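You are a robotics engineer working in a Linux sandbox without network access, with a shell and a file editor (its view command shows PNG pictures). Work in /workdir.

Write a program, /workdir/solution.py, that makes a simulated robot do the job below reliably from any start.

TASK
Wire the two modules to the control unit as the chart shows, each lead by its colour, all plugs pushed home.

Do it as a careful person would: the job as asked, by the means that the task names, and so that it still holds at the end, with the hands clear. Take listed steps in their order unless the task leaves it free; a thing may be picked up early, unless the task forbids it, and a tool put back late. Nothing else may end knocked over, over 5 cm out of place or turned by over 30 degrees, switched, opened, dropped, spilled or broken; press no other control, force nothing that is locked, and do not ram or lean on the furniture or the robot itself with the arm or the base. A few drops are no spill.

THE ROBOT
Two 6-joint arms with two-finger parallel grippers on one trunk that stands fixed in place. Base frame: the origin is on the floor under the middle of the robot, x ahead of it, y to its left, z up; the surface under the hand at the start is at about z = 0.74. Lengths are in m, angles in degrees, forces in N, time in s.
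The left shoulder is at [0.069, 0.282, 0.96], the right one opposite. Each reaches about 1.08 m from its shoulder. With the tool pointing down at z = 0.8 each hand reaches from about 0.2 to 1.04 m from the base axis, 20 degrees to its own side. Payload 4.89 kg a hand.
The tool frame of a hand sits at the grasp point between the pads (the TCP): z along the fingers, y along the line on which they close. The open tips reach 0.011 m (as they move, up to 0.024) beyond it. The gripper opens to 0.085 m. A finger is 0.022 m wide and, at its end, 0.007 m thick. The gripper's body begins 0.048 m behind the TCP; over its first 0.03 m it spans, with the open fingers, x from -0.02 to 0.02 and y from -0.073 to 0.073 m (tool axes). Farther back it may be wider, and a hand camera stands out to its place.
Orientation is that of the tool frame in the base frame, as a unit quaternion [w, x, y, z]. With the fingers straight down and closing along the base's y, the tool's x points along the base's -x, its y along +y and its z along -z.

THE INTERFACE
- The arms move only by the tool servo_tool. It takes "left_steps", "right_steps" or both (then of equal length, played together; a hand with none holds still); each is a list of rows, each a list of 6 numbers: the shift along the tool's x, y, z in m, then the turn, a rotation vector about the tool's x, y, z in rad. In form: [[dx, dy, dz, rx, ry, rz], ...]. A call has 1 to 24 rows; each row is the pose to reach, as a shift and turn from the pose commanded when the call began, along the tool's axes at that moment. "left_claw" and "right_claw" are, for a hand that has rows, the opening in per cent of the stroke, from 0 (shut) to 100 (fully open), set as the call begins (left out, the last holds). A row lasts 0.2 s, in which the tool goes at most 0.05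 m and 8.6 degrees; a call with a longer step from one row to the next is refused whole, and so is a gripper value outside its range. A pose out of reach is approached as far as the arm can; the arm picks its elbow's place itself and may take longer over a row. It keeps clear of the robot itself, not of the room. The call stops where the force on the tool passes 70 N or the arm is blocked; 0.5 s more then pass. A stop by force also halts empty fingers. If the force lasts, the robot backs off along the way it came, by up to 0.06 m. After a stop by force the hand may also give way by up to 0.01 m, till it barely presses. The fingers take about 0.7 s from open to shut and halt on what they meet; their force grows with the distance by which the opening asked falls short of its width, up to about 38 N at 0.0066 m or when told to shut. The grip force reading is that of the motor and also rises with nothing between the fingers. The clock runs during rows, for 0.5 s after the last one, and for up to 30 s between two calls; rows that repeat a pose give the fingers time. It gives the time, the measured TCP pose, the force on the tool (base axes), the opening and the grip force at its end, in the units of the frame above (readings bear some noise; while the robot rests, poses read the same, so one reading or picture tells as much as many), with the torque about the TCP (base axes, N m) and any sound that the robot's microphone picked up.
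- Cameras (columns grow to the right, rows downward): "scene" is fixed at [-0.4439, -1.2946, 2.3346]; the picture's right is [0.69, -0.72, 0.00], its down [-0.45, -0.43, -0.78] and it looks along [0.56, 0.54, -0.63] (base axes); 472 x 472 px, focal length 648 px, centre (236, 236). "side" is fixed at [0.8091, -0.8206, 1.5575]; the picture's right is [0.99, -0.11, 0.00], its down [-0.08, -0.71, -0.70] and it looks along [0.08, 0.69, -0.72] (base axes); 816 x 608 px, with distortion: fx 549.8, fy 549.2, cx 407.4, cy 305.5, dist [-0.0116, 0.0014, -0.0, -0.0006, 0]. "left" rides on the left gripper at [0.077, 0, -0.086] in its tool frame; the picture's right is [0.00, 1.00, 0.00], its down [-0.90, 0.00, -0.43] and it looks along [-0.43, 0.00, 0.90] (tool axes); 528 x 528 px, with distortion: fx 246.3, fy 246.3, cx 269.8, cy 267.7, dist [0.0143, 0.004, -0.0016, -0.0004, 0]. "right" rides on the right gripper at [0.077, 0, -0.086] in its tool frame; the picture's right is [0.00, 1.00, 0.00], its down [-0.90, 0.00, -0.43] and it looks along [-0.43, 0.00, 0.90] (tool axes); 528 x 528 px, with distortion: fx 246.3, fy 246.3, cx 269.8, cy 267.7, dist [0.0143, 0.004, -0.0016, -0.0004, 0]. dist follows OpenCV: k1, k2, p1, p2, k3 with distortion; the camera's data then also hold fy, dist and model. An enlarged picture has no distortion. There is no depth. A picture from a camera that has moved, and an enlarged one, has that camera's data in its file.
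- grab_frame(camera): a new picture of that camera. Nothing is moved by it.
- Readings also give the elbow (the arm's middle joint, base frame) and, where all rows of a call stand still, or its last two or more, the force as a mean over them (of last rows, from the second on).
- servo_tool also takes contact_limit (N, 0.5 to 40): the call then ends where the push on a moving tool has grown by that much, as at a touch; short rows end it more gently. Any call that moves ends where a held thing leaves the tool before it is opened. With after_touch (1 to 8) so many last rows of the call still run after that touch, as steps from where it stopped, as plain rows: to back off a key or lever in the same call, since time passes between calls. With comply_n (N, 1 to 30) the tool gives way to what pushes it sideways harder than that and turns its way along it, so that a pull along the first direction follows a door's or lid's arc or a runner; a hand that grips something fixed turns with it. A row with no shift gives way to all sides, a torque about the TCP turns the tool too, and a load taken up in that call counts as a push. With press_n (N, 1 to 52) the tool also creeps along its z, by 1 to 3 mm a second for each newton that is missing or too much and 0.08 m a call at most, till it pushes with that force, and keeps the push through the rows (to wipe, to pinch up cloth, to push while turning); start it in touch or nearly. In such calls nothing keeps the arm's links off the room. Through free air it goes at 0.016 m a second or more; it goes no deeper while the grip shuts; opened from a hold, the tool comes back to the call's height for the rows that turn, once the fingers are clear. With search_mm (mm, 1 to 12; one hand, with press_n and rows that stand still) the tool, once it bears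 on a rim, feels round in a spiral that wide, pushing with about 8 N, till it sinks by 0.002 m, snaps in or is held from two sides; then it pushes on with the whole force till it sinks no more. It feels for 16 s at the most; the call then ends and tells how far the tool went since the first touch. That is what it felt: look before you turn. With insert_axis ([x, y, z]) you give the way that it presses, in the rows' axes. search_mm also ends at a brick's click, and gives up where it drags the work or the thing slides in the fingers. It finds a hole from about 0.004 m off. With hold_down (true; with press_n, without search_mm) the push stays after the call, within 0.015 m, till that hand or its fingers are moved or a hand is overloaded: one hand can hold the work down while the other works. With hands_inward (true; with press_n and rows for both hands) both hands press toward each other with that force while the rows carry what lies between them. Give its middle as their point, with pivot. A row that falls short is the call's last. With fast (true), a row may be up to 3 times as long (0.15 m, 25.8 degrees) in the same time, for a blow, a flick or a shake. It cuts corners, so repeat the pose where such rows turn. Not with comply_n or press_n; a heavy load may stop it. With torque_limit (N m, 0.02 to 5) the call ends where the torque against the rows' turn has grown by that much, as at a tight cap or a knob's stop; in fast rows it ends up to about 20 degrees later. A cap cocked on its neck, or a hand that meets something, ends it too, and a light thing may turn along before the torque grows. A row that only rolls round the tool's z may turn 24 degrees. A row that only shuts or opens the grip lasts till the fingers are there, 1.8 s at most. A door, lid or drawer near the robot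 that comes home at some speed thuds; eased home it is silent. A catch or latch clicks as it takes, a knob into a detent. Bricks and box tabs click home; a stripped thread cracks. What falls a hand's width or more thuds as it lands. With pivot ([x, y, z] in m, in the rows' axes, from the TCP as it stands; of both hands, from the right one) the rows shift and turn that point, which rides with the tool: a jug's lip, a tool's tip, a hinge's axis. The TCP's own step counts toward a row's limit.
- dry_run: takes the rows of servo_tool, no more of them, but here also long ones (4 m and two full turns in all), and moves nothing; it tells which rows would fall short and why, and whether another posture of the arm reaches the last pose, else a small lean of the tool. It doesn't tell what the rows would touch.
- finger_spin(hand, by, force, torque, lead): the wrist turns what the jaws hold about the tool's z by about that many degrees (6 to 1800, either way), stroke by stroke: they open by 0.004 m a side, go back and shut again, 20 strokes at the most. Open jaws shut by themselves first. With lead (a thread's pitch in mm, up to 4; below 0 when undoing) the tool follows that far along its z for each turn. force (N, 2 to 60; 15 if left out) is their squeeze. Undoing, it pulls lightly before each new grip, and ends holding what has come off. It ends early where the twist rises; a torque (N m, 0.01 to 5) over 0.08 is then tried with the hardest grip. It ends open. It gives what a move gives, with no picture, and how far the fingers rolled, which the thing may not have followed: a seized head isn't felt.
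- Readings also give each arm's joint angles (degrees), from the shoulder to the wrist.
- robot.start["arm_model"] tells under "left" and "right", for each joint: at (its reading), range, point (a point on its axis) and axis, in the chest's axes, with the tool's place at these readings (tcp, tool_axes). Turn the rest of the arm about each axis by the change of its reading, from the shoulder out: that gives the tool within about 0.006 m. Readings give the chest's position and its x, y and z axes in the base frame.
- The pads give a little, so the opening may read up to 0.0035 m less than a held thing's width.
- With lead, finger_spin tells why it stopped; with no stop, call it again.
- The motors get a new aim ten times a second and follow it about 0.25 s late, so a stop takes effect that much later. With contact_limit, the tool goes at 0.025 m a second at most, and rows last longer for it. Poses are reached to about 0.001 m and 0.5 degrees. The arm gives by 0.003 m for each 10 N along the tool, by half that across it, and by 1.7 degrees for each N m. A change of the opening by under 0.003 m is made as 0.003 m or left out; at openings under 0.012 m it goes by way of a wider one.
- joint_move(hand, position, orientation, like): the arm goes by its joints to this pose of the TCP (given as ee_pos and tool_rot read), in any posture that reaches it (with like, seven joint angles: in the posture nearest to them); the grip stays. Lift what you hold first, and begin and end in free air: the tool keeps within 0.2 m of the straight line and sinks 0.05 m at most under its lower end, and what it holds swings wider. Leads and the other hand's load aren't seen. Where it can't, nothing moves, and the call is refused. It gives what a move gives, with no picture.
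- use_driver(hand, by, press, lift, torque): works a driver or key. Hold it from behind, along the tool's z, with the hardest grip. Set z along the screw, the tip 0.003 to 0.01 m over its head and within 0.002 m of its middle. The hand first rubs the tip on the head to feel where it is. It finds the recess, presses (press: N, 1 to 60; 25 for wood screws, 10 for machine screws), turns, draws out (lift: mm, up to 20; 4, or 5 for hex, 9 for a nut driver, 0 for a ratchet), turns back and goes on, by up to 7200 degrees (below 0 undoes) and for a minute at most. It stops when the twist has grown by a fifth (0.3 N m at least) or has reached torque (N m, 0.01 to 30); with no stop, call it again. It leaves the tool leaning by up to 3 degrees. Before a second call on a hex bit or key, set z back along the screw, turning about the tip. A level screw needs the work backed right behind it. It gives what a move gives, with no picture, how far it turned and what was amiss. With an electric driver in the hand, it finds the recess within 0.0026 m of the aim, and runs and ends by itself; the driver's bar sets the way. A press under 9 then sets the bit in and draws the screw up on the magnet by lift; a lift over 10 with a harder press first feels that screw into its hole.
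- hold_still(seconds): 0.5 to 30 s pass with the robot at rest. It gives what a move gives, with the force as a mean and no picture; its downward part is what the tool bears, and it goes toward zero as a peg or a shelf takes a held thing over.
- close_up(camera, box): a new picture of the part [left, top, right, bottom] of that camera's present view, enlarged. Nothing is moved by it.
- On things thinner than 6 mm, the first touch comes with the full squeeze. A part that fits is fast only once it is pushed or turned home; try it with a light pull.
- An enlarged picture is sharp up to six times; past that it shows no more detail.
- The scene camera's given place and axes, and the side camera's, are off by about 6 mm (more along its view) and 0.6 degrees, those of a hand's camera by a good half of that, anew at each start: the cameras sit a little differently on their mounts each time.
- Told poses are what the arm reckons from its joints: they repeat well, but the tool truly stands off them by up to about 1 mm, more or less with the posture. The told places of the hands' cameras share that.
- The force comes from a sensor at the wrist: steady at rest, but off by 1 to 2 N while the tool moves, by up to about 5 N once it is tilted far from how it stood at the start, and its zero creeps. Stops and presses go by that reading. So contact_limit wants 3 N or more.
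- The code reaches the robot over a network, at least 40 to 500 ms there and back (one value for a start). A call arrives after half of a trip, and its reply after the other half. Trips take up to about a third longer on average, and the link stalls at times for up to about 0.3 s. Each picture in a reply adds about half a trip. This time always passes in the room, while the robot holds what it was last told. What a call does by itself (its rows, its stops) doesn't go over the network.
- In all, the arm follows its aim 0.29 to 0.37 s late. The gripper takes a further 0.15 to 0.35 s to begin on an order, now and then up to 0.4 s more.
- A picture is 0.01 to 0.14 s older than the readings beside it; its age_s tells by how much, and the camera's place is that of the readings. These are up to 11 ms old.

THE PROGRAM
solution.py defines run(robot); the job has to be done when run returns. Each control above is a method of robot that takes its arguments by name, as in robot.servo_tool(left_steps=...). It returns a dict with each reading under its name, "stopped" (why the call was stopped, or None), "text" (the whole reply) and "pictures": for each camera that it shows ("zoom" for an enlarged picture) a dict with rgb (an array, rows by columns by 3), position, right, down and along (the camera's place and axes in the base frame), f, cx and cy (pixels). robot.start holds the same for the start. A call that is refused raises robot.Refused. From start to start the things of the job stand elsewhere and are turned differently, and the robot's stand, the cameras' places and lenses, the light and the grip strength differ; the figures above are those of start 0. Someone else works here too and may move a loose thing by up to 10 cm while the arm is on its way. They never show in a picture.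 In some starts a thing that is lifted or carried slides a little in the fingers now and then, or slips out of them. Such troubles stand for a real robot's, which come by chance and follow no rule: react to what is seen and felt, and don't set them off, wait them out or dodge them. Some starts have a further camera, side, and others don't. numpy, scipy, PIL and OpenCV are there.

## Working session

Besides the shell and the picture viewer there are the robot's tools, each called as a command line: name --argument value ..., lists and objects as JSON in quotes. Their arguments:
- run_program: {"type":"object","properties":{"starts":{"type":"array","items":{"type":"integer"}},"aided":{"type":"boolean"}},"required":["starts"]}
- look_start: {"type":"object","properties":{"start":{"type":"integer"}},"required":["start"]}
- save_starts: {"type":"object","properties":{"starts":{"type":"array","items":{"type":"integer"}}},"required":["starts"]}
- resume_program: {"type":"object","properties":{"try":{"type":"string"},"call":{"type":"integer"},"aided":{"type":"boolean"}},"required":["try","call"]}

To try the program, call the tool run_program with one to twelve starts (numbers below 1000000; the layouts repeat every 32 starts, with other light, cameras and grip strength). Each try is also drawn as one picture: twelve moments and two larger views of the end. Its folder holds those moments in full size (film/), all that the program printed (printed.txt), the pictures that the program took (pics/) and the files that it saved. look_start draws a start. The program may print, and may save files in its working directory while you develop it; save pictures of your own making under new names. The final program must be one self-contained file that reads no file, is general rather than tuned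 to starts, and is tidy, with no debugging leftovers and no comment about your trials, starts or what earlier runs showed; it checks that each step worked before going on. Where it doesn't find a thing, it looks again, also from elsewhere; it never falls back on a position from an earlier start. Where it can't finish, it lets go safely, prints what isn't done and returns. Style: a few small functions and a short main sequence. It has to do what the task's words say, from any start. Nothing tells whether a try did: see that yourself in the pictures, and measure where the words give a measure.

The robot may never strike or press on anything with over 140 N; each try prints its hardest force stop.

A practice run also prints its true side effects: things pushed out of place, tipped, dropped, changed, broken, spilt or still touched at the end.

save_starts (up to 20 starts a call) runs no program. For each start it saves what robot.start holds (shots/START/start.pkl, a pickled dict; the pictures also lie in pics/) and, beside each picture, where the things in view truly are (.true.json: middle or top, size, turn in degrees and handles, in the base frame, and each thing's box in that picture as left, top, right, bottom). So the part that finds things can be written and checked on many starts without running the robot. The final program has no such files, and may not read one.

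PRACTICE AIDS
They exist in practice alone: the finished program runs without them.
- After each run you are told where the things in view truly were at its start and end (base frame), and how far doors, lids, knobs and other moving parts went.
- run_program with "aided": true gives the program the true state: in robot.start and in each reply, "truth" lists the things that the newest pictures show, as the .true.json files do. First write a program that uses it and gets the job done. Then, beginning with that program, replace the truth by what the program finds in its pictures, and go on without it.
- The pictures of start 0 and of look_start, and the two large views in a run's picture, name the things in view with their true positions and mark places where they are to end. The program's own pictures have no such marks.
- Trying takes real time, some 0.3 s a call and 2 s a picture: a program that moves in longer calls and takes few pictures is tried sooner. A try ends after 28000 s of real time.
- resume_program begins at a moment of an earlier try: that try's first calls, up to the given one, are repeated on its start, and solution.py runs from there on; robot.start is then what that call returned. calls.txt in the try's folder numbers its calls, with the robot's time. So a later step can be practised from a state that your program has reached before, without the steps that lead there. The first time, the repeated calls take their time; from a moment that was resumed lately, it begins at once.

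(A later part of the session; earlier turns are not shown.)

View /workdir/tmp/m.png

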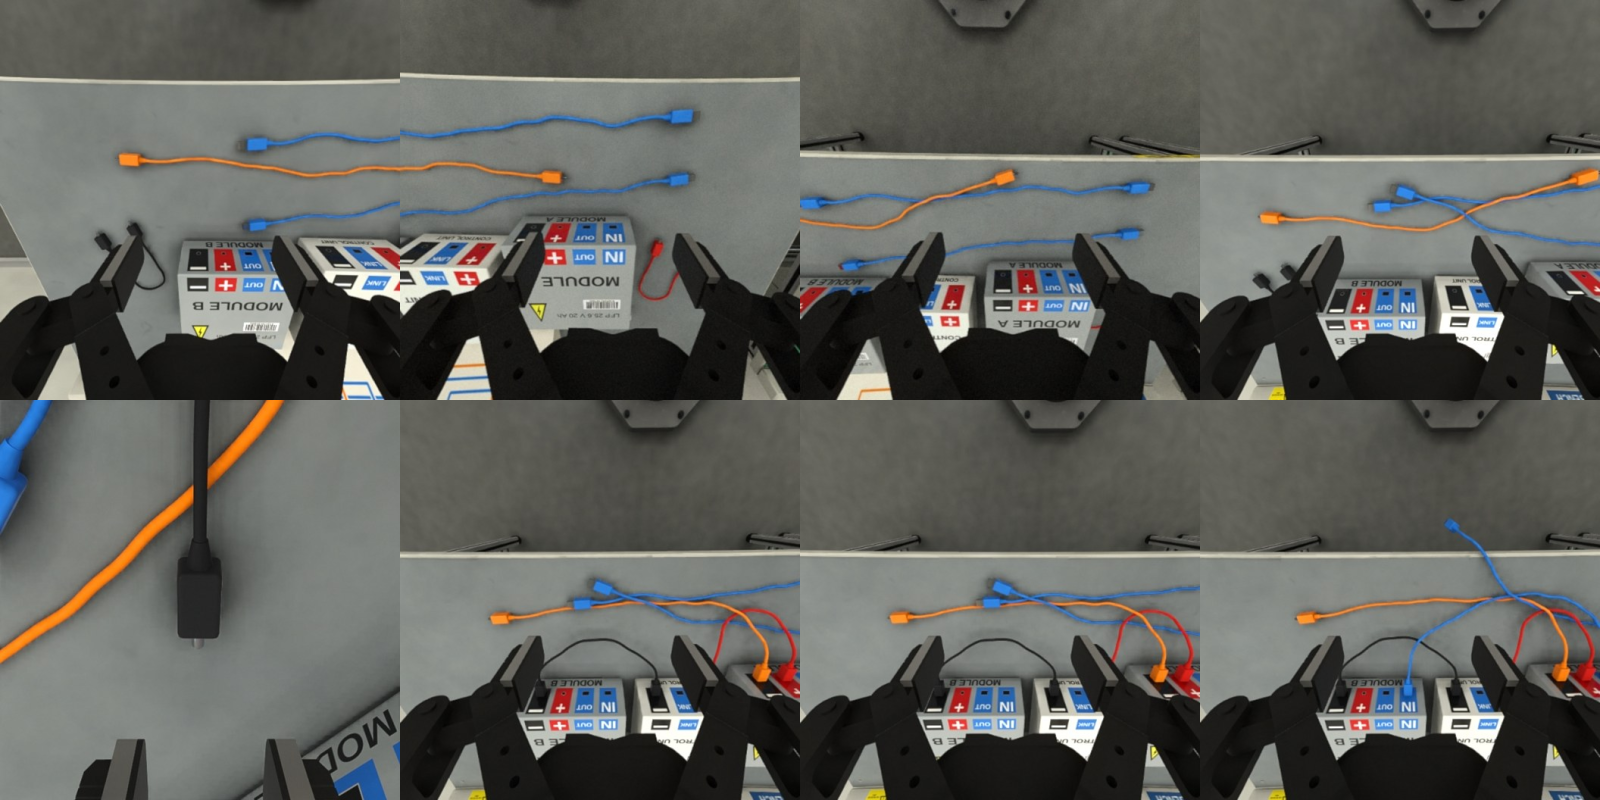

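```bash
cd /workdir; ls; wc -l src/*; cat src/1_base.py
```

```text
__pycache__
build.py
lib.py
montage.py
pics
runs
shots
solution.py
src
start0
tmp
  110 src/1_base.py
  275 src/2_vision.py
  320 src/3_robot.py
  434 src/4_job.py
   57 src/dev.txt
 1196 total
"""Wires two battery modules to their control unit as the chart on the bench shows.

The hand cameras find the boxes by their socket labels and the plugs by their colour.
The long leads are first laid out of the way, then the leads are plugged in, one by one.
"""
from itertools import product

import cv2
import numpy as np
from scipy.ndimage import map_coordinates
from scipy.optimize import least_squares, linear_sum_assignment
from scipy.spatial.transform import Rotation

LEFT, RIGHT = 1, -1

# The chart: each lead's colour and the sockets of its left and right end.
CHART = [("red", ("A", "+"), ("unit", "+")),
         ("black", ("unit", "-"), ("B", "-")),
         ("orange", ("A", "-"), ("B", "+")),
         ("blue", ("A", "OUT"), ("B", "IN")),
         ("blue", ("A", "IN"), ("unit", "LINK"))]
SHORT_LEADS = {"red": LEFT, "black": RIGHT}  # and the side of the boxes on which they are sought first

# A box's frame: the origin on the bench under the middle of its face, x into the box, y to the left.
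BENCH = 0.74
MODULE = {"IN": (0.0683, "blue"), "OUT": (0.02277, "blue"), "+": (-0.02277, "red"), "-": (-0.0683, "black")}
UNIT = {"+": (0.0506, "red"), "LINK": (0.0, "blue"), "-": (-0.0506, "black")}
LABELS = {"A": MODULE, "unit": UNIT, "B": MODULE}
BOX_SIZE = {"A": (0.2, 0.203, 0.093), "unit": (0.2, 0.172, 0.093), "B": (0.2, 0.203, 0.093)}
SOCKET_HEIGHT = 0.0422
FRONT_LABEL = np.array([[0, 0, 0.057], [0, 0.01722, 0], [0, 0, 0.02783]])  # middle and half sides
TOP_LABEL = np.array([[0.0212, 0, 0.093], [0, 0.01722, 0], [0.0152, 0, 0]])

# A plug's frame: the origin in the middle of its body, x along its nose.
BODY = np.array([0.015, 0.0085, 0.008])  # half sizes
ROUNDING = 0.0022
BOOT = np.array([[-0.015, 0.005], [-0.025, 0.0031]])  # place and radius of its two ends
NOSE = {"blue": 0.013, "red": 0.010, "orange": 0.010, "black": 0.010}
CABLE = 0.006

# The gripper.
FINGER_TIP, FINGER_HALF_WIDTH, STROKE = 0.0237, 0.011, 0.0853
GRIP_OPENING = 0.031
TRAVEL_HEIGHT = BENCH + 0.165


class Retry(Exception):
    """A step didn't work and may be tried again."""


# ---------------------------------------------------------------- poses (4 x 4 matrices)

def pose(position=(0, 0, 0), yaw=0.0, pitch=0.0, roll=0.0):
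    result = np.eye(4)
    result[:3, :3] = Rotation.from_euler("ZYX", [yaw, pitch, roll], degrees=True).as_matrix()
    result[:3, 3] = position
    return result


def twist(vector):
    """The pose of a shift and a rotation vector."""
    result = pose(vector[:3])
    result[:3, :3] = Rotation.from_rotvec(vector[3:]).as_matrix()
    return result


def untwist(frame):
    return np.r_[frame[:3, 3], Rotation.from_matrix(frame[:3, :3]).as_rotvec()]


def inverse(frame):
    return np.linalg.inv(frame)


def apply(frame, points):
    return np.asarray(points) @ frame[:3, :3].T + frame[:3, 3]


def placed(frame, position):
    result = frame.copy()
    result[:3, 3] = position
    return result


def tool_down(position=(0, 0, 0), yaw=0.0, tilt=0.0):
    """A tool that points down and leans its fingers by tilt toward yaw, with its camera behind."""
    return pose(position, yaw, 180 - tilt)


def raised(frame, height):
    return pose((0, 0, height)) @ frame


def heading(frame):
    return np.degrees(np.arctan2(frame[1, 0], frame[0, 0]))


def apart(a, b):
    """The level distance between two poses."""
    return np.linalg.norm(a[:2, 3] - b[:2, 3])


def unit(vectors):
    return vectors / np.linalg.norm(vectors, axis=-1, keepdims=True)


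def grid(*axes):
    return np.array(list(product(*axes)), float)
```

```bash
cd /workdir; cat src/2_vision.py
```

```text
# ---------------------------------------------------------------- pictures

class View:
    """A picture of a hand camera. The mount error is how that camera sits off its told place."""

    def __init__(self, picture, mount_error, gripper=()):
        self.rgb = picture["rgb"].astype(np.float32)
        self.lens = picture
        self.mount_error = mount_error
        self.gripper = list(gripper)  # the corners of its parts
        self.told = pose(picture["position"])
        self.told[:3, :3] = np.column_stack([picture["right"], picture["down"], picture["along"]])

    @property
    def pose(self):
        return self.told @ twist(self.mount_error)

    def pixels(self, points, frame=None):
        """Where points fall in the picture; the frame takes them into the camera's."""
        seen = apply(inverse(self.pose) if frame is None else frame, points)
        x, y = np.moveaxis(seen[..., :2] / np.maximum(seen[..., 2:], 0.01), -1, 0)
        k1, k2, p1, p2, k3 = self.lens.get("dist", np.zeros(5))
        r2 = np.minimum(x * x + y * y, 3)
        stretch = 1 + r2 * (k1 + r2 * (k2 + r2 * k3))
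        u = x * stretch + 2 * p1 * x * y + p2 * (r2 + 2 * x * x)
        v = y * stretch + 2 * p2 * x * y + p1 * (r2 + 2 * y * y)
        return np.stack([self.lens["f"] * u + self.lens["cx"],
                         self.lens.get("fy", self.lens["f"]) * v + self.lens["cy"]], -1)

    def colours(self, pixels):
        """The colours at these pixels, NaN outside of the picture."""
        where = [pixels[..., 1] - 0.5, pixels[..., 0] - 0.5]
        return np.stack([map_coordinates(self.rgb[..., k], where, order=1, cval=np.nan) for k in range(3)], -1)

    def clear_of(self, things):
        """Which pixels show neither the gripper nor these things, each given by its corners."""
        clear = np.ones(self.rgb.shape[:2], np.uint8)
        for corners in self.gripper + things:
            cv2.fillConvexPoly(clear, cv2.convexHull(np.clip(self.pixels(corners), -9000, 9000).astype(np.int32)), 0)
        return clear

    def shows_lead(self, points, colours=("blue", "orange", "red")):
        """Which of these points appear in the colour of a lead."""
        seen = self.colours(self.pixels(points))
        return np.any([painted(seen, colour) for colour in colours], axis=0)

    def point_at(self, pixel, height):
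        """Where the line of sight through a pixel meets a level plane."""
        camera = self.pose
        ray = camera[:3, :3] @ [pixel[0] - self.lens["cx"], pixel[1] - self.lens["cy"], self.lens["f"]]
        return camera[:3, 3] + ray * (height - camera[2, 3]) / ray[2]


def strength(rgb, colour):
    """A channel in which that colour stands out from grey."""
    r, g, b = np.moveaxis(rgb, -1, 0)
    return {"blue": b - r, "red": r - g, "orange": r - b, "black": -(r + g + b) / 3}[colour]


def painted(rgb, colour, grey=150):
    """Which pixels have that colour; black is judged against the brightness of grey."""
    r, g, b = np.moveaxis(rgb, -1, 0)
    return {"blue": (b - r > 0.4 * b + 8) & (b > g),
            "red": (r - g > 0.45 * r + 8) & (g - b < 0.13 * r + 4),
            "orange": (r - b > 0.45 * r + 8) & (g - b > 0.17 * r + 4) & (g < 0.83 * r),
            "black": rgb.max(-1) < 0.48 * grey}[colour]


# ---------------------------------------------------------------- fitting outlines to pictures

def find_edges(view, frame, outline, reach):
    """Looks across an outline for the edges of its paint.

    An outline holds points, their tangents, their outward directions and their colours.
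    Returns the points whose edge was seen, the edges' pixels, their normals and the metres per pixel.
    """
    points, tangents, outwards, colours = outline
    pixels = view.pixels(points, frame)
    along = view.pixels(points + 1e-4 * tangents, frame) - pixels
    normals = unit(along[:, ::-1] * [1, -1] + 1e-9)
    normals *= np.sign(((view.pixels(points + 1e-4 * outwards, frame) - pixels) * normals).sum(1))[:, None]
    scale = max(apply(frame, points)[:, 2].mean(), 0.05) / view.lens["f"]
    steps = np.arange(-reach / scale - 4, reach / scale + 4, 0.5)
    profiles = view.colours(pixels[:, None] + steps[:, None] * normals[:, None])
    found, offsets = np.zeros(len(points), bool), np.zeros(len(points))
    for colour in set(colours):
        rows = np.flatnonzero(colours == colour)
        level = strength(profiles[rows], colour)
        inside, outside = profiles[rows, :-10], profiles[rows, 10:]
        drop = np.nan_to_num(level[:, :-10] - level[:, 10:])
        drop *= painted(inside, colour, 1.4 * outside.mean(-1))
        best = (drop * (1 - 0.4 * np.abs(steps[5:-5] / steps[0]))).argmax(1)
        window = best[:, None] + np.arange(11)
        slopes = np.clip(-np.diff(np.nan_to_num(np.take_along_axis(level, window, 1))), 1e-3, None) ** 2
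        offsets[rows] = (slopes * (steps[window[:, :-1]] + 0.25)).sum(1) / slopes.sum(1)
        found[rows] = drop[np.arange(len(rows)), best] > (18 if colour == "black" else 30)
    return points[found], (pixels + offsets[:, None] * normals)[found], normals[found], scale


def fit(sights, spread, reaches):
    """Adjusts values, about zero within their spread, till the outlines lie on their edges.

    A sight is a view, a function from the values to the thing's pose in that camera's frame
    and a function from that pose to the thing's outline.
    Returns the values and, for each sight, the share of the outline that matches.
    """
    def misses(values):
        return [((view.pixels(points, frame(values)) - pixels) * normals).sum(1) * scale
                for (view, frame, _), (points, pixels, normals, scale) in zip(sights, edges)]

    def residuals(scaled):
        off = np.concatenate(misses(scaled * spread)) / (reach / 6)
        return np.r_[np.sign(off) * np.sqrt(np.log1p(off ** 2)), scaled]

    scaled = np.zeros(len(spread))
    for reach in reaches:
        frames = [frame(scaled * spread) for _, frame, _ in sights]
        outlines = [outline(frame) for (_, _, outline), frame in zip(sights, frames)]
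        edges = [find_edges(sight[0], frame, outline, reach) for sight, frame, outline in zip(sights, frames, outlines)]
        scaled = least_squares(residuals, scaled, method="lm", max_nfev=6 * len(spread) + 6).x
    shares = [(np.abs(off) < max(0.0002, 0.7 * edge[3])).sum() / len(outline[0])
              for off, edge, outline in zip(misses(scaled * spread), edges, outlines)]
    return scaled * spread, shares


# ---------------------------------------------------------------- boxes

def label_outline(name):
    """The outline of the socket labels on a box's face and top."""
    rows = []
    for (y, colour), (middle, across, up) in product(LABELS[name].values(), (FRONT_LABEL, TOP_LABEL)):
        for out, along in ((across, up), (-across, up), (up, across), (-up, across)):
            rows += [(middle + [0, y, 0] + out + t * along, unit(along), unit(out), colour)
                     for t in np.linspace(-0.85, 0.85, 9)]
    return tuple(np.array(column) for column in zip(*rows))


def box_guesses(view, name):
    """Poses of a box that would explain a red patch in the picture, the best first."""
    points, _, outwards, colours = label_outline(name)
    count, _, stats, middles = cv2.connectedComponentsWithStats(painted(view.rgb, "red").astype(np.uint8))
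    guesses = []
    for patch in np.flatnonzero(stats[1:count, cv2.CC_STAT_AREA] > 120) + 1:
        for label, yaw, dy in product((FRONT_LABEL, TOP_LABEL), range(-30, 31, 5), (-0.004, 0, 0.004)):
            middle = view.point_at(middles[patch], BENCH + label[0, 2])
            box = pose(middle, yaw) @ pose(-label[0] - [0, LABELS[name]["+"][0] + dy, 0])
            inside, outside = (view.colours(view.pixels(apply(box, points + d * outwards))) for d in (-0.004, 0.004))
            score = sum((painted(inside, c) & ~painted(outside, c))[colours == c].sum() for c in set(colours))
            guesses.append((score, box))
    return [box for _, box in sorted(guesses, key=lambda guess: -guess[0])]


def fit_box(view, name, guess, reaches=(0.005, 0.003, 0.0015, 0.001)):
    """A box's pose as that view shows it, and how well it matches."""
    def moved(values):
        return guess @ twist(np.r_[values[:3], 0, 0, values[3]])

    outline, to_camera = label_outline(name), inverse(view.pose)
    sight = (view, lambda values: to_camera @ moved(values), lambda _: outline)
    values, shares = fit([sight], np.array([0.01, 0.01, 0.001, 0.05]), reaches)
    return moved(values), shares[0]


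def calibrate(boxes, sightings, mount_errors):
    """Refines the boxes' poses and the cameras' mount errors from (view, box name) pairs, in place."""
    def box(values, name):
        x, y, yaw = values[12:].reshape(-1, 3)[list(boxes).index(name)]
        return placed(boxes[name], [*boxes[name][:2, 3], BENCH]) @ twist([x, y, 0, 0, 0, yaw])

    def sight(view, name):
        start = 0 if view.mount_error is mount_errors[0] else 6
        outline = label_outline(name)
        return view, lambda values: inverse(view.told @ twist(values[start:start + 6])) @ box(values, name), \
            lambda _: outline

    spread = np.r_[([0.004] * 3 + [0.007] * 3) * 2, [0.01, 0.01, 0.05] * len(boxes)]
    reaches = (0.008, 0.005, 0.003, 0.0015, 0.0015)
    values, shares = fit([sight(*sighting) for sighting in sightings], spread, reaches)
    boxes.update({name: box(values, name) for name in boxes})
    mount_errors[0][:], mount_errors[1][:] = values[:6], values[6:12]
    return shares


# ---------------------------------------------------------------- plugs

# How far a plug may be off a guess, in its own frame: shifts, then roll, pitch and yaw.
LYING = (0.004, 0.004, 0.0007, 0.03, 0.03, 0.2)
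ANYHOW = (0.004, 0.004, 0.004, 0.2, 0.2, 0.2)
HELD = (0.003, 0.001, 0.002, 0.008, 0.1, 0.008)


def plug_outline(frame, colour):
    """The silhouette of a plug's body and boot; the frame is its pose in the camera's."""
    eye, core, axes, rows = inverse(frame)[:3, 3], BODY - ROUNDING, np.eye(3), []
    for axis, first, second in product(range(3), (-1, 1), (-1, 1)):
        faces = np.array([first * axes[(axis + 1) % 3], second * axes[(axis + 2) % 3]])
        corner = faces.sum(0) * core
        if np.prod(faces @ (eye - corner) + 1e-9) < 0:
            out = unit(np.cross(axes[axis], eye - corner))
            out *= np.sign(out @ faces.sum(0))
            near_end = corner[0] * eye[0] > core[0] ** 2
            hidden = 0 if not near_end else 0.6 if corner[0] < 0 else 0.9  # behind the boot or the nose
            rows += [(corner + t * core * axes[axis] + ROUNDING * out, axes[axis], out, colour)
                     for t in np.linspace(-0.95, 0.95, 12) if abs(t) > hidden]
    for side, t in product((-1, 1), (0.35, 0.55, 0.75)):
        x, radius = BOOT[0] + t * (BOOT[1] - BOOT[0])
        out = side * unit(np.cross(axes[0], eye))
        rows.append((x * axes[0] + radius * out, axes[0], out, colour))
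    return tuple(np.array(column) for column in zip(*rows))


def fit_plug(views, colour, guess, spread, reaches=(0.004, 0.002, 0.001, 0.0006)):
    """A plug's pose as those views show it, and how well each of them matches."""
    def sight(view):
        seen = inverse(view.pose) @ guess
        return view, lambda values: seen @ twist(values), lambda frame: plug_outline(frame, colour)

    values, shares = fit([sight(view) for view in views], np.array(spread), reaches)
    return guess @ twist(values), shares


def plug_guess(view, mask, colour, middle):
    """The flat-lying plug near that point which explains a mask best."""
    def inked(points):
        u, v = np.moveaxis(np.clip(view.pixels(points), 0, len(mask) - 1).astype(int), -1, 0)
        return mask[v, u].mean(-1)

    shifts = grid(*[(-0.005, -0.0025, 0, 0.0025, 0.005)] * 2, [0])[:, None]
    tail, nose = grid(np.linspace(-0.034, -0.018, 6), [0], [0]), grid([0.023, 0.028], [-0.003, 0.003], [0])
    best = (-np.inf, None)
    for yaw in range(0, 360, 10):
        plug = pose(middle, yaw)
        points, _, outwards, _ = plug_outline(inverse(view.pose) @ plug, colour)
        inside, outside, on_tail, on_nose = (inked(apply(plug, part) + shifts) for part in
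                                             (points - 0.002 * outwards, points + 0.002 * outwards, tail, nose))
        scores = inside - outside + 0.4 * on_tail - 0.2 * on_nose
        if scores.max() > best[0]:
            best = scores.max(), placed(plug, middle + shifts[scores.argmax(), 0])
    return best


def spot_plugs(view, colour, area, hidden):
    """The plugs of a colour that lie in an area (x and y ranges), each with how well it matches.

    Hidden lists the corners of things that are to be left out.
    """
    xs, ys = (np.arange(low, high, 0.001) for low, high in area)
    if min(len(xs), len(ys)) < 20:
        return []
    plane = np.stack([*np.meshgrid(xs, ys, indexing="ij"), np.full((len(xs), len(ys)), BENCH + BODY[2])], -1)
    clear, pixels = view.clear_of(hidden), (view.pixels(plane) - 0.5).astype(np.float32)
    on_bench = cv2.remap(clear, pixels, None, cv2.INTER_NEAREST) > 0
    if not on_bench.any():
        return []
    grey = np.median(cv2.remap(view.rgb, pixels, None, cv2.INTER_NEAREST)[on_bench])
    mask = (painted(view.rgb, colour, grey) * clear).astype(np.float32)
    own = (cv2.remap(mask, pixels, None, cv2.INTER_LINEAR) > 0.4).astype(np.uint8)
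    others = view.shows_lead(plane, {"blue", "orange", "red"} - {colour}).astype(np.uint8)
    covered = cv2.morphologyEx(own, cv2.MORPH_CLOSE, np.ones((10, 10))) & cv2.dilate(others, np.ones((5, 5)))
    from_above = np.pad(own | covered, 1)
    thickness = cv2.GaussianBlur(cv2.distanceTransform(from_above, cv2.DIST_L2, 5)[1:-1, 1:-1], (0, 0), 2)
    plugs = []
    for _ in range(12):
        row, column = np.unravel_index(thickness.argmax(), thickness.shape)
        if thickness[row, column] < 5:
            break
        cv2.circle(thickness, (int(column), int(row)), 17 + int(thickness[row, column]) // 2, 0, -1)
        score, guess = plug_guess(view, mask, colour, plane[row, column])
        if score > 0.55:
            plug, shares = fit_plug([view], colour, guess, LYING)
            if shares[0] > 0.4 and all(apart(plug, other) > 0.014 for other, _ in plugs):
                plugs.append((plug, shares[0]))
    return plugs
```

```bash
cd /workdir; cat src/3_robot.py
```

```text
# ---------------------------------------------------------------- hands

class Hand:
    """An arm with its gripper and camera."""

    def __init__(self, robot, side):
        self.robot, self.side = robot, side
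        self.name = "left" if side == LEFT else "right"
        self.shoulder = np.add(robot.start["chest position"], robot.start["arm_model"][self.name]["point"][0])
        self.mount_error = np.zeros(6)
        self.plug = None  # the held plug's pose in the tool frame
        self.read(robot.start)
        self.camera = View(robot.start["pictures"][self.name], self.mount_error)
        self.mount = inverse(self.pose) @ self.camera.told

    def read(self, reply):
        w, x, y, z = reply[self.name + "_tool_rot"]
        self.pose = twist(np.r_[reply[self.name + "_ee_pos"], Rotation.from_quat([x, y, z, w]).as_rotvec()])
        self.force = np.array(reply[self.name + "_contact_force"])
        self.width = reply[self.name + "_grip_width"]
        self.snapped = "snap" in reply["text"]

    def play(self, rows, opening=None, **options):
        """One call of rows; tells why it was stopped, if it was."""
        options[self.name + "_steps"] = [[float(value) for value in row] for row in rows]
        if opening is not None:
            options[self.name + "_claw"] = min(100.0, 100 * opening / STROKE)
        try:
            reply = self.robot.servo_tool(**options)
        except self.robot.Refused as refusal:
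            raise Retry(f"a move was refused: {refusal}") from None
        self.read(reply)
        if reply["stopped"]: note("   STOP", self.name, reply["stopped"][:60], self.force)  # DEV
        return reply["stopped"]

    def move(self, *goals, opening=None, step=0.045):
        """Goes through these tool poses in free air."""
        path = [self.pose]
        for goal in goals:
            path += poses_between(path[-1], goal, step)
        for first in range(1, len(path), 24):
            here = inverse(self.pose)
            stopped = self.play([untwist(here @ frame) for frame in path[first:first + 24]], opening)
            if stopped:
                raise Retry(stopped)
        if np.linalg.norm(self.pose[:3, 3] - path[-1][:3, 3]) > 0.008:
            raise Retry("the arm fell short of its goal")

    def feel_to(self, goal):
        """Goes slowly to a pose nearby, and no further than to a touch."""
        if self.play([untwist(inverse(self.pose) @ frame) for frame in poses_between(self.pose, goal, 0.01)],
                     contact_limit=4):
            self.shift([0, 0, 0.001])

    def shift(self, offset, **options):
        """Shifts the commanded pose by an offset in base axes; tells why it was stopped, if it was."""
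        count = int(np.linalg.norm(offset) / 0.02) + 1
        local = self.pose[:3, :3].T @ offset
        return self.play([np.r_[local * min(1, (k + 1) / count), 0, 0, 0] for k in range(count + 1)], **options)

    def travel(self, goal, opening=None):
        """Goes to a pose over the top of everything on the bench, unless it is close by."""
        way = untwist(inverse(self.pose) @ goal)
        if apart(self.pose, goal) < 0.04 and np.linalg.norm(way[3:]) < 0.4:
            if np.abs(way).max() > 0.003:
                self.move(goal, opening=opening)
            return
        up = [placed(frame, [*frame[:2, 3], max(frame[2, 3], TRAVEL_HEIGHT)]) for frame in (self.pose, goal)]
        if self.pose[2, 3] < TRAVEL_HEIGHT - 0.03 and opening is not None and opening > self.width + 0.02:
            self.move(up[0])
        self.move(*up, goal, opening=opening)

    def grip(self, opening):
        self.play([np.zeros(6)] * 3, opening)

    def park(self):
        self.travel(tool_down((0.55, 0.5 * self.side, BENCH + 0.27)))

    def look(self, point=None, radius=0.0):
        """A picture: the whole one, or enlarged to a radius round a point."""
        if point is None:
            picture = self.robot.grab_frame(camera=self.name)["pictures"][self.name]
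        else:
            to_camera = inverse(self.pose @ self.mount @ twist(self.mount_error))
            size = len(self.camera.rgb)
            half = np.clip(self.camera.lens["f"] * radius / max(apply(to_camera, point)[2], 0.05), size / 12, size / 2)
            middle = np.clip(self.camera.pixels(point, to_camera), half, size - half)
            box = [float(value) for value in (*(middle - half), *(middle + half))]
            picture = self.robot.close_up(camera=self.name, box=box)["pictures"]["zoom"]
        return View(picture, self.mount_error, [apply(self.pose, part) for part in gripper_parts(self.width)])

    def aimed_at(self, point, distance, yaw, tilt):
        """The tool pose that has a point at that distance, a little above the middle of the picture."""
        tool = tool_down(yaw=yaw, tilt=tilt)
        return placed(tool, point - apply(tool @ self.mount, [0, -0.15 * distance, distance]))

    def reaches(self, tool):
        """Whether the arm takes that pose with a bent elbow and with room at the wrist."""
        wrist = apply(tool, [0, 0, -0.242]) - self.shoulder
        offset = 0.134  # of the wrist from the plane of the arm
        pan = np.arctan2(wrist[1], wrist[0]) + self.side * np.arcsin(offset / max(np.hypot(*wrist[:2]), offset))
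        forearm_end = wrist - 0.1 * unit(np.cross(tool[:3, 2], [-np.sin(pan), np.cos(pan), 0]))
        return forearm_end @ forearm_end < 0.803 ** 2 + offset ** 2 and abs(tool_yaw(tool) - np.degrees(pan)) < 160


def tool_yaw(tool):
    return np.degrees(np.arctan2(-tool[0, 1], tool[1, 1]))


def poses_between(start, goal, step):
    """Tool poses from start to goal; the wrist turns the way that keeps clear of its end stops."""
    yaws = tool_yaw(start), tool_yaw(goal)
    first, last = (pose(yaw=-yaw) @ placed(frame, 0) for yaw, frame in zip(yaws, (start, goal)))
    lean, shift = untwist(inverse(first) @ last), goal[:3, 3] - start[:3, 3]
    turn = abs(yaws[1] - yaws[0]) + np.degrees(np.linalg.norm(lean))
    count = int(np.ceil(max(np.linalg.norm(shift) / step, turn / 7.5, 1e-6)))
    return [pose(start[:3, 3] + t * shift, yaws[0] + t * (yaws[1] - yaws[0])) @ first @ twist(t * lean)
            for t in np.arange(1, count + 1) / count]


def gripper_points(opening):
    """Points on the outside of the gripper, in the tool frame; the first eight are the fingertips'."""
    sections = [(FINGER_TIP, 0.011, opening / 2), (FINGER_TIP, 0.011, opening / 2 + 0.0075),
                (0.004, 0.011, opening / 2 + 0.011), (-0.012, 0.014, opening / 2 + 0.019),
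                (-0.028, 0.018, opening / 2 + 0.036), (-0.055, 0.02, 0.068), (-0.075, 0.022, 0.07),
                (-0.085, 0.04, 0.045)]
    parts = [grid((-x, x), (-y, y), [z]) for z, x, y in sections]
    camera = grid((0.06, 0.11), (-0.022, 0.022), (-0.075, -0.12))
    socket_block = grid([-0.065], (-0.025, 0.025), (-0.08, -0.14))
    return np.concatenate(parts + [camera, socket_block])


def gripper_parts(opening):
    """The corners of the gripper's pads, links and body, as they hide things from its camera."""
    inner, tip = opening / 2 - 0.001, FINGER_TIP - 0.012 * (opening / STROKE) ** 3
    pad = np.r_[grid((-0.012, 0.011), (inner, inner + 0.01), [tip]),
                grid((-0.012, 0.012), (inner, inner + 0.016), [tip - 0.04])]
    links = np.r_[grid((-0.02, 0.012), (inner - 0.003, inner + 0.025), [tip - 0.035]),
                  grid((-0.03, 0.018), (0.015, 0.075), [-0.055])]
    body = grid((-0.03, 0.01), (-0.06, 0.06), (-0.048, -0.07))
    return [pad, links, pad * [1, -1, 1], links * [1, -1, 1], body]


# ---------------------------------------------------------------- the bench

class End:
    """One end of a lead: where its plug was seen or is sought, and the socket that it goes to."""

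    def __init__(self, colour, side, box, socket):
        self.colour, self.side, self.box, self.socket = colour, side, box, socket
        self.pose = self.other = self.hand = None
        self.seen = self.home = False

    def __str__(self):
        return f"{self.colour} plug for {self.box} {self.socket}"

    @property
    def loose(self):
        return not self.home and self.hand is None

    def seat(self, box):
        """The plug's pose when it is home in a box with that pose."""
        return box @ pose((-BODY[0], LABELS[self.box][self.socket][0], SOCKET_HEIGHT))


class Bench:
    """The hands and what they have seen."""

    def __init__(self, robot):
        self.hands = {side: Hand(robot, side) for side in (LEFT, RIGHT)}
        self.boxes, self.overviews, self.edge, self.leads = {}, {}, None, []
        for colour, left, right in CHART:
            ends = End(colour, LEFT, *left), End(colour, RIGHT, *right)
            ends[0].other, ends[1].other = ends[1], ends[0]
            self.leads.append(ends)
        self.ends = [end for lead in self.leads for end in lead]

    @property
    def middle(self):
        return (self.boxes["A"][1, 3] + self.boxes["B"][1, 3]) / 2

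    def seat(self, end):
        return end.seat(self.boxes[end.box])

    def lying(self, but=None):
        """The loose plugs whose places are known."""
        return [end for end in self.ends if end.loose and end.seen and end is not but]

    def face(self, low, high):
        """The x of the foremost face between two values of y, or else of the nearest box."""
        gaps = {name: max(box[1, 3] - 0.1 - max(low, high), min(low, high) - box[1, 3] - 0.1, 0)
                for name, box in self.boxes.items()}
        return min(self.corners(name)[:, 0].min() for name in gaps if gaps[name] == min(gaps.values()))

    def corners(self, name, margin=0.0):
        depth, width, height = BOX_SIZE[name]
        return apply(self.boxes[name], grid((-margin, depth), (-width / 2 - margin, width / 2 + margin), (0, height)))

    def gap(self, points):
        """The least distance of these points from the boxes."""
        def from_box(name):
            depth, width, height = BOX_SIZE[name]
            beyond = np.abs(apply(inverse(self.boxes[name]), points) - [depth / 2, 0, 0]) - [depth / 2, width / 2, height]
            return np.linalg.norm(np.maximum(beyond, 0), axis=1).min()

        return min(from_box(name) for name in self.boxes)

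    def go(self, hand, goal, opening=None):
        """Takes a hand to a pose, after the other has made room unless it holds a plug."""
        other = self.hands[-hand.side]
        if other.plug is None and hand.side * (goal[1, 3] - other.pose[1, 3]) < 0.45:
            other.park()
        hand.travel(goal, opening)


def search_box(view, name, near=None):
    """A box's pose in a view, or None. The modules look alike: near tells them apart."""
    guesses = [box for box in box_guesses(view, name) if near is None or abs(box[1, 3] - near) < 0.19]
    fits = [fit_box(view, name, guess) for guess in guesses[:4]]
    box, share = max(fits, key=lambda result: result[1], default=(None, 0))
    if share < 0.8: note("  search_box", name, None if box is None else show(box), round(share, 2))  # DEV
    return box if share > 0.3 else None


def find_boxes(bench):
    """Finds the three boxes, then looks at them from several sides to calibrate the cameras."""
    sightings = []
    for side, module in ((LEFT, "A"), (RIGHT, "B")):
        hand = bench.hands[side]
        for x, y in product((0.85, 0.75, 0.95), (0.12, 0.25, 0.0)):
            bench.go(hand, hand.aimed_at((x, side * y, BENCH + 0.06), 0.33, 0, 25), STROKE)
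            view = hand.look()
            if "unit" not in bench.boxes and (box := search_box(view, "unit")) is not None:
                bench.boxes["unit"] = box
            if "unit" in bench.boxes:
                box = search_box(view, module, bench.boxes["unit"][1, 3] + side * 0.24)
                if box is not None:
                    bench.boxes[module] = box
                    break
        else:
            raise Retry(f"module {module} or the control unit wasn't found")
        for name, yaw, tilt in ((module, 35, 30), (module, 0, 10), (module, -35, 30), ("unit", -15 * side, 30)):
            middle = apply(bench.boxes[name], (0, 0, 0.065))
            bench.go(hand, hand.aimed_at(middle, 0.26, heading(bench.boxes[name]) + yaw, tilt))
            view = hand.look(middle, 0.12)
            box = search_box(view, name, middle[1])
            if box is not None:
                bench.boxes[name] = box
                sightings.append((view, name))
    shares = calibrate(bench.boxes, sightings, [hand.mount_error for hand in bench.hands.values()])
    note("calibrated", np.round(shares, 2), {n: show(b) for n, b in bench.boxes.items()}, [np.round(h.mount_error * 1000, 1) for h in bench.hands.values()])  # DEV
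    if len(shares) < 6 or np.median(shares) < 0.4:
        raise Retry("the views of the boxes don't agree")
    for end in bench.ends:
        x, y = (0.03, 0.44 * SHORT_LEADS[end.colour]) if end.colour in SHORT_LEADS else (-0.12, 0.29 * end.side)
        end.pose = pose((bench.face(-1, 1) + x, bench.middle + y, BENCH))


def find_edge(view, y):
    """The x of the bench's front edge: where the dark floor ends."""
    xs = np.arange(0.5, 0.72, 0.002)
    pixels = view.pixels(grid(xs, y + np.linspace(-0.1, 0.1, 21), [BENCH]))
    level = np.median(view.colours(pixels).mean(-1).reshape(len(xs), -1), axis=1)
    return xs[np.nan_to_num(level[3:] - level[:-3]).argmax() + 2]


def plugs_in(bench, view, colour, around, reach):
    """The loose plugs of a colour that a view shows within reach of a point."""
    hidden = [bench.corners(name, 0.002) for name in bench.boxes]
    hidden += [apply(bench.seat(end), grid((-0.022, 0.015), (-0.01, 0.01), (-0.009, 0.009)))
               for end in bench.ends if end.home and end.colour == colour]
    front = bench.edge + 0.002 if colour == "black" else bench.edge - 0.02
    area = ((max(front, around[0] - reach), min(bench.face(-1, 1) + 0.28, around[0] + reach)),
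            (max(bench.middle - 0.7, around[1] - reach), min(bench.middle + 0.7, around[1] + reach)))
    return spot_plugs(view, colour, area, hidden)


def match(bench, found, reach, least_share):
    """Tells for the loose ends which of the found plugs, listed by colour, is theirs."""
    matches = {}
    for colour, plugs in found.items():
        ends = [end for end in bench.ends if end.colour == colour and end.loose]
        plugs = [(plug, share) for plug, share in plugs if share > least_share]
        costs = np.reshape([np.sqrt(apart(end.pose, plug)) - 0.6 * share if apart(end.pose, plug) < reach else 9
                            for end in ends for plug, share in plugs], (len(ends), len(plugs)))
        matches.update({ends[row]: plugs[column][0] for row, column in zip(*linear_sum_assignment(costs))
                        if costs[row, column] < 9})
    return matches


def survey(bench, wanted):
    """Looks over the bench, from more and more places, till these ends are seen. Tells whether they were."""
    spots = [(hand, pose((bench.face(-1, 1) - x, bench.middle + side * y, BENCH)))
             for side, hand in bench.hands.items() if hand.plug is None
             for x, y in ((0.08, 0.27), (-0.06, 0.48), (0.05, 0.03), (0.17, 0.48), (0.19, 0.15))]
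    found = {end.colour: [] for end in bench.ends if end.loose}
    missing, matches, looked = [end for end in wanted if end.loose], {}, []
    while missing and spots:
        spots.sort(key=lambda spot: min(apart(spot[1], end.pose) for end in missing))
        hand, spot = spots.pop(0)
        bench.go(hand, hand.aimed_at(spot[:3, 3], 0.32, 0, 0), STROKE)
        view = hand.look()
        if hand not in looked:
            bench.overviews[hand.side] = view
        looked.append(hand)
        bench.edge = bench.edge or find_edge(view, spot[1, 3])
        for colour, plugs in found.items():
            plugs = sorted(plugs + plugs_in(bench, view, colour, spot[:3, 3], 0.32), key=lambda plug: -plug[1])
            found[colour] = [(plug, share) for k, (plug, share) in enumerate(plugs)
                             if all(apart(plug, better) > 0.02 for better, _ in plugs[:k])]
        matches = match(bench, found, 0.22 + 0.03 * len(looked), max(0.45, 0.65 - 0.05 * len(looked)))
        missing = [end for end in wanted if end.loose and end not in matches]
    if missing:
        matches = match(bench, found, 2, 0.45)
    for end, plug in matches.items():
        end.pose, end.seen = plug, True
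    note("survey", len(looked), [str(e) for e in missing], {c: [(show(p), round(s, 2)) for p, s in f] for c, f in found.items() if f})  # DEV
    return all(end in matches for end in wanted if end.loose)
```

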